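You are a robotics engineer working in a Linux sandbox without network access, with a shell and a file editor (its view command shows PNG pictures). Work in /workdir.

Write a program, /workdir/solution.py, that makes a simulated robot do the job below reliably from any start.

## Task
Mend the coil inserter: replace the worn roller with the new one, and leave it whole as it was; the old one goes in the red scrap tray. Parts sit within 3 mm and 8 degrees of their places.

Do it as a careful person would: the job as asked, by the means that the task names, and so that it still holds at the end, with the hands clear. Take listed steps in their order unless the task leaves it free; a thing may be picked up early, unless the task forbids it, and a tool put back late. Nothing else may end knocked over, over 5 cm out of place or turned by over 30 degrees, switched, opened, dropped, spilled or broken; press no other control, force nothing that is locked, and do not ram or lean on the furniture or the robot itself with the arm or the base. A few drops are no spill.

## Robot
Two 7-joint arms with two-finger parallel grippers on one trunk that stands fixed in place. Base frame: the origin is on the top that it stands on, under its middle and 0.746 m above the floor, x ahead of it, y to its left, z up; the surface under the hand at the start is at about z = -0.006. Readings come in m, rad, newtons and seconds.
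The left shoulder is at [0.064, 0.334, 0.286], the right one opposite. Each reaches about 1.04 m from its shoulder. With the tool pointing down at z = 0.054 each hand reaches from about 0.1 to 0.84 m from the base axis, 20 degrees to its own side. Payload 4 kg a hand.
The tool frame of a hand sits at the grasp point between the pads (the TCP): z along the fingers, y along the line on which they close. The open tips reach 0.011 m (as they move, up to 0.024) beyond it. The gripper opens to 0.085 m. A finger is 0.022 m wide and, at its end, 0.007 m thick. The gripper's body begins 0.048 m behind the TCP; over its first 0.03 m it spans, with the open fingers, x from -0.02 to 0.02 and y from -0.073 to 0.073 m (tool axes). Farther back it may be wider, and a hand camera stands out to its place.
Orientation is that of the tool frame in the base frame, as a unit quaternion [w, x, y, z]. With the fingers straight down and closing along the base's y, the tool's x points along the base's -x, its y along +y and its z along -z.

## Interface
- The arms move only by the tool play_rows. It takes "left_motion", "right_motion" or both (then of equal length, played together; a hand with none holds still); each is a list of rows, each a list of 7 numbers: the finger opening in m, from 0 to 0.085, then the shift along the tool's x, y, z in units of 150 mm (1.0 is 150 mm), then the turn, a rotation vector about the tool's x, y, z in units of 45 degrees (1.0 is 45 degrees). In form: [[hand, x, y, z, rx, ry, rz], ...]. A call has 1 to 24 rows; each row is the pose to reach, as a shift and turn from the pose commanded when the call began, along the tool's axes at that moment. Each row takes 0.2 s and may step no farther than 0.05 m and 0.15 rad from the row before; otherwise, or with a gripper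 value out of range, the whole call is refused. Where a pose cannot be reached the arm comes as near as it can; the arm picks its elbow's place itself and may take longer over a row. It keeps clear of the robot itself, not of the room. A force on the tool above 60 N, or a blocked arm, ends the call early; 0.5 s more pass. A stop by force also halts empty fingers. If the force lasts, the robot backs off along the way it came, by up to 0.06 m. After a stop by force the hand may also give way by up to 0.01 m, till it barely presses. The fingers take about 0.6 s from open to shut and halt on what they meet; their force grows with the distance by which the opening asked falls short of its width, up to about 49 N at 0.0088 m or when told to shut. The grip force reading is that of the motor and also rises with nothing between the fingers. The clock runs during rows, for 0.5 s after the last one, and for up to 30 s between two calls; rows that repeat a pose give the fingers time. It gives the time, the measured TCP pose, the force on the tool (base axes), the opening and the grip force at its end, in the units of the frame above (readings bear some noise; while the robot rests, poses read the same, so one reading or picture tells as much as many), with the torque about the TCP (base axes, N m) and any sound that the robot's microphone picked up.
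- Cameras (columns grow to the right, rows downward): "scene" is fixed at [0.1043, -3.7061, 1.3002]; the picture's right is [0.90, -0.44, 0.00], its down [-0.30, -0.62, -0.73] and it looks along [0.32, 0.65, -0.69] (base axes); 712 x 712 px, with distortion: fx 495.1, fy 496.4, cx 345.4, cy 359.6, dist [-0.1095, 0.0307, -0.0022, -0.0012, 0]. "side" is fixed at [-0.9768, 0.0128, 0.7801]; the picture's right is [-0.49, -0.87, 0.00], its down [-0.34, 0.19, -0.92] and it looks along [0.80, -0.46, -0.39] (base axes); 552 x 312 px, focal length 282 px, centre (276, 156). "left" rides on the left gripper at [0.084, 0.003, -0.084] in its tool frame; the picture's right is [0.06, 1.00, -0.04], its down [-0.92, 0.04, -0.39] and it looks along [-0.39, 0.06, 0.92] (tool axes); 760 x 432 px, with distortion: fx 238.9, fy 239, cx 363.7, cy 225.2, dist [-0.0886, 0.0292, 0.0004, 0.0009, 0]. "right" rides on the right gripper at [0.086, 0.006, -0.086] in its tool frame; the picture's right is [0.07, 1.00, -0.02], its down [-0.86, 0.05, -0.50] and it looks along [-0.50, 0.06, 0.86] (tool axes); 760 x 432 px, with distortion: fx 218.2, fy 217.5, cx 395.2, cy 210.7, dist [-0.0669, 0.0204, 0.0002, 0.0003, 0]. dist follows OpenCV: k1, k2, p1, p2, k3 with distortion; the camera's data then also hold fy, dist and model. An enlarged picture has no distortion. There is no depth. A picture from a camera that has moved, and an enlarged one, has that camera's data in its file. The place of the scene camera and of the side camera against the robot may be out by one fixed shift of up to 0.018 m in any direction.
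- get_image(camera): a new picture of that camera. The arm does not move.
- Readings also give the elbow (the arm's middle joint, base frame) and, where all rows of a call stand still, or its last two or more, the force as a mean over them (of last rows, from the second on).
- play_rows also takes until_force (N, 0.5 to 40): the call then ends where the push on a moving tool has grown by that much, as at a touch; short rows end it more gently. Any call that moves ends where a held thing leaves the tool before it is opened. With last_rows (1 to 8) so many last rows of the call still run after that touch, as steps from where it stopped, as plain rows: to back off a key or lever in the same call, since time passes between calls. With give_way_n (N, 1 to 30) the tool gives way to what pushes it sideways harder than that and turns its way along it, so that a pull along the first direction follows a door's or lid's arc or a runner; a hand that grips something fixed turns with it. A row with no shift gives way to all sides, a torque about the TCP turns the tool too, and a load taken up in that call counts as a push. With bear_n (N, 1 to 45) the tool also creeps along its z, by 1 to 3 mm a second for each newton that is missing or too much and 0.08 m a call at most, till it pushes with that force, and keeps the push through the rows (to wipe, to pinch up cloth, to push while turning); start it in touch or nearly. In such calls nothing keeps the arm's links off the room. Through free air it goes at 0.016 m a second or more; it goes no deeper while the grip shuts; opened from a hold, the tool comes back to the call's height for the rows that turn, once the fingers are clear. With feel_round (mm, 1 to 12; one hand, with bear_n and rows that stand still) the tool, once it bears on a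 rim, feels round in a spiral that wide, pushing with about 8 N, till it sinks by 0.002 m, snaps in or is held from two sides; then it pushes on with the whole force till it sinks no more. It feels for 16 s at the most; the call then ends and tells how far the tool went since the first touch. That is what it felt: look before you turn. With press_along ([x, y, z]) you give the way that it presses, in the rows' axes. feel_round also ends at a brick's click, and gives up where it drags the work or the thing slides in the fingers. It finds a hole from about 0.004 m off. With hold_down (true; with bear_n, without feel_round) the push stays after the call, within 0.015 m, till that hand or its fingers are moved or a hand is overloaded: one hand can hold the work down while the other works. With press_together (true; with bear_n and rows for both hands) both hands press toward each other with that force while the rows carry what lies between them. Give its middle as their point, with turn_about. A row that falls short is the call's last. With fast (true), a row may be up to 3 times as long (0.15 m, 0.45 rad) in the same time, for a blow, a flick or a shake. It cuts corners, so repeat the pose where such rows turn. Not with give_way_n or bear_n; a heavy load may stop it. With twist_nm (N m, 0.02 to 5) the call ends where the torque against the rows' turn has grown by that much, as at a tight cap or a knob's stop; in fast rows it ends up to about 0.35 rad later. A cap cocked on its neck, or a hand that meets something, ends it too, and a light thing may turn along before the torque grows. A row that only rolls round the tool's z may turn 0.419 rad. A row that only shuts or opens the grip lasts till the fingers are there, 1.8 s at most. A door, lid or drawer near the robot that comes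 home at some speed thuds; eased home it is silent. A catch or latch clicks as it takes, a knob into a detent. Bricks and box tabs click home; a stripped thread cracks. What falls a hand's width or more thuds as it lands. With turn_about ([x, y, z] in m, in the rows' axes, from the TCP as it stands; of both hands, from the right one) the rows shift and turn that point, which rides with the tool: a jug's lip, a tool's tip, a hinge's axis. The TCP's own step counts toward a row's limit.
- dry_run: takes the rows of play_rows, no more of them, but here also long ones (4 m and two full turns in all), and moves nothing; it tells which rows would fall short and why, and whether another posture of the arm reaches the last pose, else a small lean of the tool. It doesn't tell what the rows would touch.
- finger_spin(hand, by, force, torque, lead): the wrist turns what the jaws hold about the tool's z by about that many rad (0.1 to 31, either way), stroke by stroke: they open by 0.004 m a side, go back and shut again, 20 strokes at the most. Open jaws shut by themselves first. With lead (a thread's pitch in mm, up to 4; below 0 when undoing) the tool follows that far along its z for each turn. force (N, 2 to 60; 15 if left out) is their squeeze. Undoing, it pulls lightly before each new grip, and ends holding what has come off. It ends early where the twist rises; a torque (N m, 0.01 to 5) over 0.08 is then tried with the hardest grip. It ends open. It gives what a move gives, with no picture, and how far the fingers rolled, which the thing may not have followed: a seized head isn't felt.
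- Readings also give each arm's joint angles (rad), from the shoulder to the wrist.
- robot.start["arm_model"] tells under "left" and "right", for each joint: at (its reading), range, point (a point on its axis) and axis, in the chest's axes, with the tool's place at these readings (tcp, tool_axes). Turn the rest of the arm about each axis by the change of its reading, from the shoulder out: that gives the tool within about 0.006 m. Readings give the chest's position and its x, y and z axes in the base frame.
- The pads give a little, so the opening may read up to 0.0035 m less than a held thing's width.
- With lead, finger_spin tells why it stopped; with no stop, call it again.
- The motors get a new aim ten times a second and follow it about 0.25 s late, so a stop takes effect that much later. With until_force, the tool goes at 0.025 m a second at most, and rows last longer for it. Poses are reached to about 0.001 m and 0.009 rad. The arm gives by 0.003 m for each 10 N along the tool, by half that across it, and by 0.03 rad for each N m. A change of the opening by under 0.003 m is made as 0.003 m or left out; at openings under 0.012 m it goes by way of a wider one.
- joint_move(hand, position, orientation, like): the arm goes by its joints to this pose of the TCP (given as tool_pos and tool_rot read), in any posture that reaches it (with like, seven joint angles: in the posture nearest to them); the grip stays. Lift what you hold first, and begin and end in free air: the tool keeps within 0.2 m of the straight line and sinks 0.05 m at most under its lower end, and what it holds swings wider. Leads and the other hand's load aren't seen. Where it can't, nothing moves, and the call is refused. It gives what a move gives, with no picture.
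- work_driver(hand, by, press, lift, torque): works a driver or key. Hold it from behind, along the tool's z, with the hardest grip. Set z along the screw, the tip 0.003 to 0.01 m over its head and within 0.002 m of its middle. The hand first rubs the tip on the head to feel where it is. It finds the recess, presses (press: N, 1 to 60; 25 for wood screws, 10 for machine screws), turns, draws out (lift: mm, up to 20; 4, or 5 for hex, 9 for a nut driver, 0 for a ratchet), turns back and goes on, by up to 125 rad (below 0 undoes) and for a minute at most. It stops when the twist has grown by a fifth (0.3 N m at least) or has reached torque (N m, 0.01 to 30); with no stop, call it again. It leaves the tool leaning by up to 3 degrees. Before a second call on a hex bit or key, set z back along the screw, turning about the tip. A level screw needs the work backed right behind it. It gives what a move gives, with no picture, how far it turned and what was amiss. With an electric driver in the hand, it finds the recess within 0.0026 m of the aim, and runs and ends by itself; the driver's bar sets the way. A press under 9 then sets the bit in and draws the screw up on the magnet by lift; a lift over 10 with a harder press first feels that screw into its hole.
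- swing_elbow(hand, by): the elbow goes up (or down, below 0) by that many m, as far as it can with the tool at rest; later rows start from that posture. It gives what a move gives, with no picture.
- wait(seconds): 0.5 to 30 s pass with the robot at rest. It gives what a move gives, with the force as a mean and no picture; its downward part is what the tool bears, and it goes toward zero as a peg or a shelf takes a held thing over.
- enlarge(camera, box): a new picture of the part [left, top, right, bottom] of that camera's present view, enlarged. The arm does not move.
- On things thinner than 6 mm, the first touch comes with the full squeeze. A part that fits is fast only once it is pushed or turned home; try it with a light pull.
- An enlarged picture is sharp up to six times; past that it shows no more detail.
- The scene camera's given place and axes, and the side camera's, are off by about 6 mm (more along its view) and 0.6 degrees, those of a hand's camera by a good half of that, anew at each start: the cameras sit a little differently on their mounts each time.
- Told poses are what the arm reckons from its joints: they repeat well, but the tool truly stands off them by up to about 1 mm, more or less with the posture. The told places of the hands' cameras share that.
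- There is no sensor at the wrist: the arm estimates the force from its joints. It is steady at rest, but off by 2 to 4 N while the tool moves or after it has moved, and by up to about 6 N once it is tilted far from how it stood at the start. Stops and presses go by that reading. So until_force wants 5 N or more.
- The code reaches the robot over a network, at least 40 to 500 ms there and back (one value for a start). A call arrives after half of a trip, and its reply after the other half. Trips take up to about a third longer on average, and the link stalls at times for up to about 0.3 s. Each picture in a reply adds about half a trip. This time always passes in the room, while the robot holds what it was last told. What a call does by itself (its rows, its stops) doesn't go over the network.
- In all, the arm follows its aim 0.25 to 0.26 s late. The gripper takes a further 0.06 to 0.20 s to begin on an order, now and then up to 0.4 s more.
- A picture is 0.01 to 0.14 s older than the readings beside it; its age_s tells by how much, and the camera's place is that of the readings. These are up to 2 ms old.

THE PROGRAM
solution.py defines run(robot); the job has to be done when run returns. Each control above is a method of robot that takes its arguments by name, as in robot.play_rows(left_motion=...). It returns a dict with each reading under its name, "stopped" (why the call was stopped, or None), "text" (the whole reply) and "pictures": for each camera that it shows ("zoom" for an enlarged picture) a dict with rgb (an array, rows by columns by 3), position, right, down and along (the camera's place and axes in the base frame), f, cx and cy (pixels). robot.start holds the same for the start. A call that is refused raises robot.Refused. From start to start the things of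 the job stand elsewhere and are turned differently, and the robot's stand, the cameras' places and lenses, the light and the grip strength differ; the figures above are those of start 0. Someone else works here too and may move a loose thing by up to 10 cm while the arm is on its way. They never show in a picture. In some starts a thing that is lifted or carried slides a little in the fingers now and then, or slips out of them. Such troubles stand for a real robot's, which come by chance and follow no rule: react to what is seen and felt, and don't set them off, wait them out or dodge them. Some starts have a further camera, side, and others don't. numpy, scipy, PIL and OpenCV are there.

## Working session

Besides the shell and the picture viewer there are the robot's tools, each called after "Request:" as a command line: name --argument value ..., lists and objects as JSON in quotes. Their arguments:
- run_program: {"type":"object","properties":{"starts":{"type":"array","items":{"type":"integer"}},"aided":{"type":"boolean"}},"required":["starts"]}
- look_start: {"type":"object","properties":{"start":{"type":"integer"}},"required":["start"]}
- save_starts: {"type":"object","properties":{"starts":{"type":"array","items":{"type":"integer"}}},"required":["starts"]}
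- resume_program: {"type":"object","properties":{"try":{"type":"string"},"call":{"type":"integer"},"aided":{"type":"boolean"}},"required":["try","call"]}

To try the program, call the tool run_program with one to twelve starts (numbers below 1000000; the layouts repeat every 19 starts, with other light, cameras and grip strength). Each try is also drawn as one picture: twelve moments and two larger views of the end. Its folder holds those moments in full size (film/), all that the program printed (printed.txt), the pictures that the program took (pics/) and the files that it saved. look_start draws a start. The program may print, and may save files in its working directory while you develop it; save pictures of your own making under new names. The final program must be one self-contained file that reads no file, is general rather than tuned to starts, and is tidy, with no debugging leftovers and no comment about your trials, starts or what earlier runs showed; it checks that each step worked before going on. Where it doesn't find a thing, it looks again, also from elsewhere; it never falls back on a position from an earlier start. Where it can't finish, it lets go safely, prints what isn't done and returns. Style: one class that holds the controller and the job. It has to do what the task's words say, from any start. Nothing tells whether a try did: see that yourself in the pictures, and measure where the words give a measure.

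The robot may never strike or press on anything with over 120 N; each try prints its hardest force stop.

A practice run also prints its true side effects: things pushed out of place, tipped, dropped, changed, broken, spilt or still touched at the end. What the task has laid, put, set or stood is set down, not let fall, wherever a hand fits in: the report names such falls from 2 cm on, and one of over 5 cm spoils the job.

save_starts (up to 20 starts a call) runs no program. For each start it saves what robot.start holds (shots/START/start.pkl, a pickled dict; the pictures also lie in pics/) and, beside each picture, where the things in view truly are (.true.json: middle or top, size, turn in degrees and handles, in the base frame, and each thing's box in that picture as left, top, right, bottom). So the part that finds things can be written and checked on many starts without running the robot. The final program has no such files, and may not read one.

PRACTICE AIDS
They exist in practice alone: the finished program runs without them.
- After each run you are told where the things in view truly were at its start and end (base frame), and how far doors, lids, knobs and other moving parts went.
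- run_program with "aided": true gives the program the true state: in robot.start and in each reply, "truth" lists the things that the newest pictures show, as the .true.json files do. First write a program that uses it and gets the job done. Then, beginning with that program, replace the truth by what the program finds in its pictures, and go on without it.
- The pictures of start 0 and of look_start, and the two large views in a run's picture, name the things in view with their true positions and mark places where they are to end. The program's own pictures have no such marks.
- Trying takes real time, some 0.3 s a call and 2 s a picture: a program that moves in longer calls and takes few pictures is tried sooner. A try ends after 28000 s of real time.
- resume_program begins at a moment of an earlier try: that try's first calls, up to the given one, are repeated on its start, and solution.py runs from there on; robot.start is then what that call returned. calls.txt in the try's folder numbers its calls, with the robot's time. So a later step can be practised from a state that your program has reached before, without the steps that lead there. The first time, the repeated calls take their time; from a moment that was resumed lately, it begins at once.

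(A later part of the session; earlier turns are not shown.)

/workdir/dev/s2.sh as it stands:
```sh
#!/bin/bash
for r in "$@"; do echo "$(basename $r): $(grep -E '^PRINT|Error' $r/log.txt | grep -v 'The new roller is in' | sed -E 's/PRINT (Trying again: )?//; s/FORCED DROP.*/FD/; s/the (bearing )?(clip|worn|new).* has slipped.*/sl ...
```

Request:
run_program --starts '[76,88,89,90,91,92,93,94,95,96,97,98]' --aided true

```text
start 76: the program ran to its end; ended at 337 s after 211 calls; force stops 0; side effects: none; picture: runs/022_start76/film.png
truly, at the start (base frame, m): new roller middle [0.176, -0.231, 0.011], turned 147.0 degrees; bearing clip middle [0.248, -0.077, 0.074], turned -57.0 degrees; bearing clip middle [0.335, -0.21, 0.074], turned -57.0 degrees; worn roller middle [0.291, -0.143, 0.055], turned -57.0 degrees; scrap tray top [0.365, -0.34, -0.002], turned -49.0 degrees; roller leaflet middle [0.437, 0.075, 0.119], turned -61.0 degrees; red scrap tray middle [0.365, -0.34, 0.007], turned -49.0 degrees; window handle middle [0.566, 0.186, 0.73], turned to 0.0 degrees (shut 0.0, open 90.0)
truly, at the end (base frame, m): new roller middle [0.292, -0.144, 0.055], turned 123.0 degrees; bearing clip middle [0.248, -0.077, 0.074], turned 123.0 degrees; bearing clip middle [0.335, -0.21, 0.074], turned -57.0 degrees; worn roller middle [0.365, -0.341, 0.014], turned -139.0 degrees; scrap tray top [0.365, -0.34, -0.002], turned -49.0 degrees; disc binding leaflet middle [0.214, 0.452, 0.119], turned -57.0 degrees; roller leaflet middle [0.437, 0.075, 0.119], turned -61.0 degrees; green binding disc middle [0.106, 0.183, 0.012], turned 33.0 degrees; red binding disc middle [0.075, 0.163, 0.012], turned 33.0 degrees; blue binding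 disc middle [0.044, 0.143, 0.012], turned 33.0 degrees
truly, parts that move: window handle turns from 0 (shut) to 90 (open) degrees: 0 at the start, 0 to 0 on the way, 0 at the end
The new roller is in, both clips are hom

start 88: the program ran to its end; ended at 329 s after 181 calls; force stops 0; side effects: none; picture: runs/022_start88/film.png
truly, at the start (base frame, m): new roller middle [0.345, 0.143, 0.017], turned 163.0 degrees; bearing clip middle [0.339, -0.058, 0.082], turned -89.0 degrees; bearing clip middle [0.342, -0.22, 0.082], turned -89.0 degrees; worn roller middle [0.34, -0.139, 0.063], turned -89.0 degrees; scrap tray top [0.328, -0.379, 0.004], turned -96.0 degrees; roller leaflet middle [0.588, -0.062, 0.136], turned -90.0 degrees; red scrap tray middle [0.328, -0.379, 0.014], turned -96.0 degrees; green binding disc middle [0.359, 0.237, 0.019], turned 1.0 degrees; red binding disc middle [0.321, 0.236, 0.019], turned 1.0 degrees; blue binding disc middle [0.284, 0.235, 0.019], turned 1.0 degrees; yellow binding disc middle [0.247, 0.235, 0.019], turned 1.0 degrees
truly, at the end (base frame, m): new roller middle [0.34, -0.139, 0.063], turned 91.0 degrees; bearing clip middle [0.339, -0.058, 0.082], turned -89.0 degrees; bearing clip middle [0.342, -0.22, 0.082], turned -89.0 degrees; worn roller middle [0.329, -0.378, 0.021], turned 174.0 degrees; scrap tray top [0.328, -0.379, 0.004], turned -96.0 degrees; punched pocket notebook middle [0.297, 0.566, 0.049], turned 1.0 degrees; red scrap tray middle [0.328, -0.379, 0.014], turned -96.0 degrees
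The new roller is in, both clips are hom

start 89: the program ran to its end; ended at 434 s after 256 calls; force stops 0; side effects: none; picture: runs/022_start89/film.png
truly, at the start (base frame, m): new roller middle [0.252, 0.069, 0.015], turned -163.0 degrees; bearing clip middle [0.311, 0.033, 0.083], turned -76.0 degrees; bearing clip middle [0.351, -0.133, 0.083], turned -76.0 degrees; worn roller middle [0.331, -0.05, 0.063], turned -76.0 degrees; scrap tray top [0.332, -0.297, 0.001], turned -91.0 degrees; roller leaflet middle [0.579, -0.091, 0.129], turned -79.0 degrees; red scrap tray middle [0.332, -0.297, 0.01], turned -91.0 degrees; green binding disc middle [0.276, 0.323, 0.018], turned 14.0 degrees; red binding disc middle [0.234, 0.313, 0.018], turned 14.0 degrees; banded greyboard pack middle [0.63, -0.478, 0.024], turned -64.0 degrees; blue binding disc middle [0.192, 0.302, 0.018], turned 14.0 degrees; banded greyboard pack middle [0.628, -0.475, 0.006], turned -60.0 degrees; yellow binding disc middle [0.15, 0.292, 0.018], turned 14.0 degrees
truly, at the end (base frame, m): new roller middle [0.331, -0.048, 0.063], turned -76.0 degrees; bearing clip middle [0.311, 0.033, 0.083], turned 103.0 degrees; bearing clip middle [0.351, -0.133, 0.083], turned -76.0 degrees; worn roller middle [0.333, -0.294, 0.018], turned -1.0 degrees; scrap tray top [0.332, -0.297, 0.001], turned -91.0 degrees; punched pocket notebook middle [0.135, 0.628, 0.053], turned 14.0 degrees; disc binding leaflet middle [0.459, 0.537, 0.129], turned -76.0 degrees; blue binding disc middle [0.192, 0.302, 0.018], turned 14.0 degrees; red binding disc middle [0.234, 0.313, 0.018], turned 14.0 degrees; yellow binding disc middle [0.15, 0.292, 0.018], turned 14.0 degrees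; green binding disc middle [0.276, 0.323, 0.018], turned 14.0 degrees
The new roller is in, both clips are hom

start 90: the program ran to its end; ended at 685 s after 424 calls; force stops 0; side effects: none; picture: runs/022_start90/film.png
truly, at the start (base frame, m): new roller middle [0.18, 0.016, 0.017], turned -67.0 degrees; bearing clip middle [0.289, 0.028, 0.086], turned -85.0 degrees; bearing clip middle [0.304, -0.144, 0.086], turned -85.0 degrees; worn roller middle [0.297, -0.058, 0.066], turned -85.0 degrees; scrap tray top [0.256, -0.239, 0.003], turned -99.0 degrees; banded greyboard pack middle [0.564, -0.472, 0.026], turned -103.0 degrees; banded greyboard pack middle [0.564, -0.468, 0.008], turned -100.0 degrees; roller leaflet middle [0.55, -0.085, 0.142], turned -84.0 degrees; red scrap tray middle [0.256, -0.239, 0.012], turned -99.0 degrees; window handle middle [0.696, 0.101, 0.735], turned to 0.0 degrees (shut 0.0, open 90.0)
truly, at the end (base frame, m): new roller middle [0.297, -0.057, 0.066], turned -85.0 degrees; bearing clip middle [0.289, 0.028, 0.086], turned -86.0 degrees; bearing clip middle [0.304, -0.144, 0.086], turned -85.0 degrees; worn roller middle [0.256, -0.243, 0.021], turned -9.0 degrees; scrap tray top [0.256, -0.24, 0.003], turned -99.0 degrees; punched pocket notebook middle [0.207, 0.642, 0.052], turned 5.0 degrees; yellow binding disc middle [0.174, 0.309, 0.019], turned 5.0 degrees; green binding disc middle [0.296, 0.318, 0.019], turned 5.0 degrees
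truly, parts that move: window handle turns from 0 (shut) to 90 (open) degrees: 0 at the start, 0 to 0 on the way, 0 at the end
The new roller is in, both clips are hom

start 91: the program ran to its end; ended at 824 s after 433 calls; force stops 0; side effects: none; picture: runs/022_start91/film.png
truly, at the start (base frame, m): new roller middle [0.231, -0.288, 0.014], turned -71.0 degrees; bearing clip middle [0.315, -0.164, 0.083], turned -87.0 degrees; bearing clip middle [0.325, -0.336, 0.083], turned -87.0 degrees; worn roller middle [0.32, -0.25, 0.063], turned -87.0 degrees; scrap tray top [0.268, -0.452, 0.0], turned -88.0 degrees; roller leaflet middle [0.546, -0.291, 0.121], turned -85.0 degrees; red scrap tray middle [0.268, -0.452, 0.01], turned -88.0 degrees; green binding disc middle [0.333, 0.126, 0.017], turned 3.0 degrees; red binding disc middle [0.29, 0.124, 0.017], turned 3.0 degrees; banded greyboard pack middle [0.571, -0.725, 0.021], turned -99.0 degrees; blue binding disc middle [0.247, 0.122, 0.017], turned 3.0 degrees; window handle middle [0.724, -0.102, 0.732], turned to 0.0 degrees (shut 0.0, open 90.0)
truly, at the end (base frame, m): new roller middle [0.321, -0.25, 0.063], turned -87.0 degrees; bearing clip middle [0.315, -0.164, 0.083], turned -87.0 degrees; bearing clip middle [0.325, -0.336, 0.083], turned 93.0 degrees; worn roller middle [0.268, -0.457, 0.018], turned -178.0 degrees; scrap tray top [0.268, -0.452, 0.0], turned -88.0 degrees; punched pocket notebook middle [0.25, 0.452, 0.052], turned 3.0 degrees; red scrap tray middle [0.268, -0.452, 0.01], turned -88.0 degrees
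truly, parts that move: window handle turns from 0 (shut) to 90 (open) degrees: 0 at the start, 0 to 0 on the way, 0 at the end
The new roller is in, both clips are hom

start 92: the program ran to its end; ended at 364 s after 205 calls; force stops 0; side effects: none; picture: runs/022_start92/film.png
truly, at the start (base frame, m): new roller middle [0.236, -0.04, 0.013], turned -128.0 degrees; bearing clip middle [0.365, -0.016, 0.076], turned -95.0 degrees; bearing clip middle [0.349, -0.174, 0.076], turned -95.0 degrees; worn roller middle [0.357, -0.095, 0.057], turned -95.0 degrees; scrap tray top [0.34, -0.278, 0.0], turned -127.0 degrees; banded greyboard pack middle [0.51, -0.615, 0.023], turned -108.0 degrees; red scrap tray middle [0.34, -0.278, 0.009], turned -127.0 degrees; roller leaflet middle [0.589, -0.123, 0.123], turned -97.0 degrees; banded greyboard pack middle [0.511, -0.612, 0.005], turned -105.0 degrees; green binding disc middle [0.423, 0.276, 0.016], turned -5.0 degrees; red binding disc middle [0.382, 0.279, 0.016], turned -5.0 degrees; blue binding disc middle [0.341, 0.283, 0.016], turned -5.0 degrees
truly, at the end (base frame, m): new roller middle [0.356, -0.097, 0.057], turned -95.0 degrees; bearing clip middle [0.365, -0.016, 0.076], turned -96.0 degrees; bearing clip middle [0.349, -0.174, 0.076], turned -95.0 degrees; worn roller middle [0.34, -0.281, 0.016], turned -37.0 degrees; scrap tray top [0.34, -0.278, 0.0], turned -127.0 degrees; punched pocket notebook middle [0.393, 0.609, 0.049], turned -5.0 degrees
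The new roller is in, both clips are hom

start 93: the program ran to its end; ended at 297 s after 192 calls; force stops 0; side effects: none; picture: runs/022_start93/film.png
truly, at the start (base frame, m): new roller middle [0.288, 0.157, 0.015], turned -153.0 degrees; bearing clip middle [0.331, -0.012, 0.079], turned -81.0 degrees; bearing clip middle [0.355, -0.17, 0.079], turned -81.0 degrees; worn roller middle [0.343, -0.091, 0.06], turned -81.0 degrees; scrap tray top [0.307, -0.344, 0.002], turned -85.0 degrees; roller leaflet middle [0.586, -0.053, 0.131], turned -81.0 degrees; red scrap tray middle [0.307, -0.344, 0.013], turned -85.0 degrees; green binding disc middle [0.32, 0.284, 0.02], turned 9.0 degrees; red binding disc middle [0.278, 0.278, 0.02], turned 9.0 degrees; blue binding disc middle [0.235, 0.271, 0.02], turned 9.0 degrees; yellow binding disc middle [0.193, 0.265, 0.02], turned 9.0 degrees
truly, at the end (base frame, m): new roller middle [0.344, -0.091, 0.06], turned -81.0 degrees; bearing clip middle [0.331, -0.012, 0.079], turned -81.0 degrees; bearing clip middle [0.355, -0.17, 0.079], turned -81.0 degrees; worn roller middle [0.307, -0.344, 0.019], turned -175.0 degrees; scrap tray top [0.307, -0.344, 0.002], turned -85.0 degrees; punched pocket notebook middle [0.207, 0.601, 0.055], turned 9.0 degrees; red scrap tray middle [0.307, -0.344, 0.013], turned -85.0 degrees
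The new roller is in, both clips are hom

start 94: the program ran to its end; ended at 235 s after 156 calls; force stops 0; side effects: none; picture: runs/022_start94/film.png
truly, at the start (base frame, m): new roller middle [0.148, 0.069, 0.018], turned 39.0 degrees; bearing clip middle [0.242, 0.003, 0.076], turned -51.0 degrees; bearing clip middle [0.341, -0.12, 0.076], turned -51.0 degrees; worn roller middle [0.291, -0.058, 0.057], turned -51.0 degrees; scrap tray top [0.413, -0.184, 0.0], turned -52.0 degrees; roller leaflet middle [0.494, 0.095, 0.128], turned -49.0 degrees; red scrap tray middle [0.413, -0.184, 0.01], turned -52.0 degrees
truly, at the end (base frame, m): new roller middle [0.292, -0.058, 0.057], turned -51.0 degrees; bearing clip middle [0.242, 0.003, 0.076], turned -51.0 degrees; bearing clip middle [0.341, -0.12, 0.076], turned -51.0 degrees; worn roller middle [0.41, -0.182, 0.016], turned 38.0 degrees; scrap tray top [0.413, -0.184, 0.0], turned -52.0 degrees; roller leaflet middle [0.494, 0.095, 0.128], turned -49.0 degrees; green binding disc middle [0.077, 0.251, 0.015], turned 39.0 degrees; disc binding leaflet middle [0.156, 0.526, 0.128], turned -51.0 degrees; red binding disc middle [0.047, 0.226, 0.015], turned 39.0 degrees; blue binding disc middle [0.016, 0.201, 0.015], turned 39.0 degrees
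truly, parts that move: window handle turns from 0 (shut) to 90 (open) degrees: 0 at the start, 0 to 0 on the way, 0 at the end
The new roller is in, both clips are hom

start 95: the program ran to its end; ended at 304 s after 178 calls; force stops 0; side effects: none; picture: runs/022_start95/film.png
truly, at the start (base frame, m): new roller middle [0.176, -0.231, 0.011], turned 147.0 degrees; bearing clip middle [0.248, -0.077, 0.074], turned -57.0 degrees; bearing clip middle [0.335, -0.21, 0.074], turned -57.0 degrees; worn roller middle [0.291, -0.143, 0.055], turned -57.0 degrees; scrap tray top [0.365, -0.34, -0.002], turned -49.0 degrees; roller leaflet middle [0.437, 0.075, 0.119], turned -61.0 degrees; red scrap tray middle [0.365, -0.34, 0.007], turned -49.0 degrees
truly, at the end (base frame, m): new roller middle [0.291, -0.144, 0.055], turned 123.0 degrees; bearing clip middle [0.248, -0.077, 0.074], turned -57.0 degrees; bearing clip middle [0.335, -0.21, 0.074], turned -57.0 degrees; worn roller middle [0.365, -0.34, 0.014], turned -139.0 degrees; scrap tray top [0.365, -0.34, -0.002], turned -49.0 degrees; disc binding leaflet middle [0.214, 0.452, 0.119], turned -57.0 degrees; roller leaflet middle [0.437, 0.075, 0.119], turned -61.0 degrees; green binding disc middle [0.106, 0.183, 0.012], turned 33.0 degrees; red binding disc middle [0.075, 0.163, 0.012], turned 33.0 degrees; blue binding disc middle [0.044, 0.143, 0.012], turned 33.0 degrees
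The new roller is in, both clips are hom

start 96: the program ran to its end; ended at 288 s after 172 calls; force stops 0; side effects: none; picture: runs/022_start96/film.png
truly, at the start (base frame, m): new roller middle [0.319, 0.153, 0.013], turned 16.0 degrees; bearing clip middle [0.343, -0.039, 0.081], turned -95.0 degrees; bearing clip middle [0.329, -0.208, 0.081], turned -95.0 degrees; worn roller middle [0.336, -0.124, 0.061], turned -95.0 degrees; scrap tray top [0.267, -0.337, -0.001], turned -117.0 degrees; roller leaflet middle [0.583, -0.225, 0.118], turned -94.0 degrees; red scrap tray middle [0.267, -0.337, 0.008], turned -117.0 degrees; banded greyboard pack middle [0.528, -0.635, 0.021], turned -115.0 degrees; green binding disc middle [0.395, 0.248, 0.015], turned -5.0 degrees; banded greyboard pack middle [0.529, -0.632, 0.003], turned -111.0 degrees; red binding disc middle [0.355, 0.251, 0.015], turned -5.0 degrees; blue binding disc middle [0.316, 0.255, 0.015], turned -5.0 degrees
truly, at the end (base frame, m): new roller middle [0.337, -0.122, 0.061], turned 85.0 degrees; bearing clip middle [0.343, -0.039, 0.081], turned -94.0 degrees; bearing clip middle [0.329, -0.208, 0.081], turned -94.0 degrees; worn roller middle [0.269, -0.338, 0.016], turned -27.0 degrees; scrap tray top [0.268, -0.338, -0.001], turned -117.0 degrees; punched pocket notebook middle [0.361, 0.581, 0.047], turned -5.0 degrees; red scrap tray middle [0.268, -0.338, 0.008], turned -117.0 degrees
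The new roller is in, both clips are hom

start 97: the program ran to its end; ended at 998 s after 712 calls; force stops 0; side effects: none; picture: runs/022_start97/film.png
truly, at the start (base frame, m): new roller middle [0.105, -0.115, 0.009], turned 73.0 degrees; bearing clip middle [0.327, -0.08, 0.073], turned -45.0 degrees; bearing clip middle [0.439, -0.193, 0.073], turned -45.0 degrees; worn roller middle [0.383, -0.136, 0.054], turned -45.0 degrees; scrap tray top [0.46, -0.345, -0.004], turned -64.0 degrees; roller leaflet middle [0.538, 0.048, 0.123], turned -47.0 degrees; red scrap tray middle [0.46, -0.345, 0.007], turned -64.0 degrees
truly, at the end (base frame, m): new roller middle [0.383, -0.136, 0.054], turned 135.0 degrees; bearing clip middle [0.245, -0.235, 0.005], turned 45.0 degrees; bearing clip middle [0.346, -0.234, 0.005], turned -45.0 degrees; worn roller middle [0.459, -0.342, 0.013], turned 26.0 degrees; scrap tray top [0.461, -0.345, -0.004], turned -64.0 degrees; disc binding leaflet middle [0.189, 0.432, 0.123], turned -45.0 degrees; green binding disc middle [0.137, 0.148, 0.011], turned 45.0 degrees; red binding disc middle [0.11, 0.122, 0.011], turned 45.0 degrees; blue binding disc middle [0.083, 0.095, 0.011], turned 45.0 degrees; roller leaflet middle [0.538, 0.048, 0.123], turned -47.0 degrees
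Stopped: it went wrong too often. Not do refit the first clip; refit the second c

start 98: the program ran to its end; ended at 320 s after 205 calls; force stops 0; side effects: none; picture: runs/022_start98/film.png
truly, at the start (base frame, m): new roller middle [0.169, -0.001, 0.015], turned -174.0 degrees; bearing clip middle [0.321, -0.022, 0.08], turned -89.0 degrees; bearing clip middle [0.324, -0.184, 0.08], turned -89.0 degrees; worn roller middle [0.322, -0.103, 0.061], turned -89.0 degrees; scrap tray top [0.283, -0.341, 0.002], turned -88.0 degrees; banded greyboard pack middle [0.523, -0.571, 0.025], turned -97.0 degrees; banded greyboard pack middle [0.523, -0.567, 0.007], turned -94.0 degrees; roller leaflet middle [0.585, -0.145, 0.138], turned -88.0 degrees; red scrap tray middle [0.283, -0.341, 0.013], turned -88.0 degrees
truly, at the end (base frame, m): new roller middle [0.323, -0.103, 0.061], turned -89.0 degrees; bearing clip middle [0.321, -0.022, 0.08], turned -89.0 degrees; bearing clip middle [0.324, -0.184, 0.08], turned -89.0 degrees; worn roller middle [0.283, -0.341, 0.019], turned -178.0 degrees; scrap tray top [0.283, -0.341, 0.002], turned -88.0 degrees; punched pocket notebook middle [0.281, 0.602, 0.047], turned 1.0 degrees; red scrap tray middle [0.283, -0.341, 0.013], turned -88.0 degrees
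The new roller is in, both clips are hom
```

```bash
cd /workdir && dev/s2.sh runs/022*; grep -h -B2 "lift.*pop" runs/022_start76/log.txt | cut -c1-150
```

```text
022_start76:  the fingers missed the bearing clip; something is in the way of the bearing clip;
022_start88: 
022_start89:  something is in the way of the new roller; the fingers missed the bearing clip; it found no way there; nothing moved; the bearing clip sits off its place;
022_start90:  slip-clip x2; the fingers missed the bearing clip; the clip doesn't stay upright; the arm fell short of its goal x4;
022_start91:  slip-worn; slip-new; the fingers missed the bearing clip; slip-clip; the arm fell short of its goal x3; stopped in row 1 (left hand): the arm was blocked;;
022_start92:  the fingers missed the bearing clip;
022_start93:  the fingers missed the bearing clip;
022_start94: 
022_start95:  something is in the way of the new roller; the new roller is not where it was;
022_start96:  the bearing clip doesn't come to rest where it sho;
022_start97:  the fingers missed the bearing clip; the clip doesn't stay upright; slip-clip; the clip doesn't stay upright x7; Stopped: it went wrong too often. Not done: refit;
022_start98:  the new roller doesn't come to rest where it shoul;
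35 65s pull_clip/stand_clip/take/close_on/lower  l [0.2472, -0.0774, 0.099] [123   0   0] F [4 0 0] w 0.0429 g0 j3,7 -0.1 -0.2 dq -0.1,0.0,-0.1,0.0,0.
36 66s pull_clip/stand_clip/take/close_on/fingers  l [0.2477, -0.077, 0.0992] [123   0   0] F [4 0 0] w 0.0337 g40 j3,7 -0.1 -0.2 dq -0.1,0.0,-0.1,0.0
37 69s pull_clip/stand_clip/take/lift/rise  l [0.2477, -0.0776, 0.1354] [123   0   0] F [1 1 0] w 0.0337 g40 j3,7 -0.1 -0.2 dq -0.1,0.0,-0.1,0.0,0.1,-
--
56 101s pull_clip/stand_clip/take/close_on/fingers  l [0.3349, -0.2098, 0.0992] [123   0   0] F [4 2 3] w 0.0337 g41 j3,7 0.0 -0.1 dq 0.0,-0.0,0.0,0.0
57 104s pull_clip/stand_clip/take/lift/rise  l [0.335, -0.21, 0.0993] [123   0  -1] F [ 14 -17 -24] w 0.0337 g40 j3,7 0.1 -0.1 dq 0.0,-0.0,0.1,0.0,-0.
58 105s pull_clip/stand_clip/take/lift/rise  l [0.3344, -0.2107, 0.1471] [123   0   0] F [ 1  0 -1] w 0.0337 g41 j3,7 0.1 -0.1 dq 0.0,-0.0,0.1,0.0,-0.
```

```bash
cd /workdir; ls dev runs | head -150; wc -l dev/head.py dev/job.py; cp dev/main.py dev/main_v5.py
```

```text
dev:
after.sh
ba.py
ba2.py
delta1.npy
delta1b.npy
deltas.pkl
drop.py
e1.py
e2.py
e3.py
e4.py
ed.py
g1.py
g2.py
g3.py
g4.py
g5.py
geo.py
head.py
job.py
lg.sh
lib.py
lib2.py
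list.py
list2.py
main.py
main_v1.py
main_v2.py
main_v3.py
main_v4.py
mk.sh
mkd.sh
mont.py
o1.py
off.py
ov.py
s2.sh
show.py
sm.sh
t1.py
t10.py
t11.py
t12.py
t2.py
t3.py
t4.py
t5.py
t6.py
t7.py
t8.py
t9.py
truth.py
u1.py
u2.py
u3.py
u4.py
u5.py
u6.py
u7.py
u8.py
v1.py
v2.py
v3.py
wrap.py

runs:
002_start1
003_start1
005_start1
006_start15
006_start2
006_start38
006_start5
006_start8
007_start1
008_start1
008_start3
008_start4
008_start6
009_start0
009_start10
009_start11
009_start12
009_start3
009_start4
009_start7
009_start9
010_start0
010_start10
010_start13
010_start3
011_start14
011_start16
011_start17
011_start18
011_start2
011_start5
012_start5
013_start14
013_start16
013_start17
013_start18
013_start2
013_start5
014_start19
014_start20
014_start21
014_start22
014_start23
014_start24
015_start19
015_start20
015_start22
015_start23
015_start24
016_start19
016_start22
016_start23
016_start25
016_start26
016_start27
017_start19
017_start28
017_start29
017_start30
017_start31
017_start34
018_start38
018_start39
018_start49
018_start53
019_start57
019_start58
019_start59
019_start60
019_start61
019_start62
019_start63
019_start64
019_start65
019_start66
020_start67
020_start68
020_start69
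020_start70
020_start71
020_start72
020_start73
020_start74
  579 dev/head.py
 1041 dev/job.py
 1620 total
```

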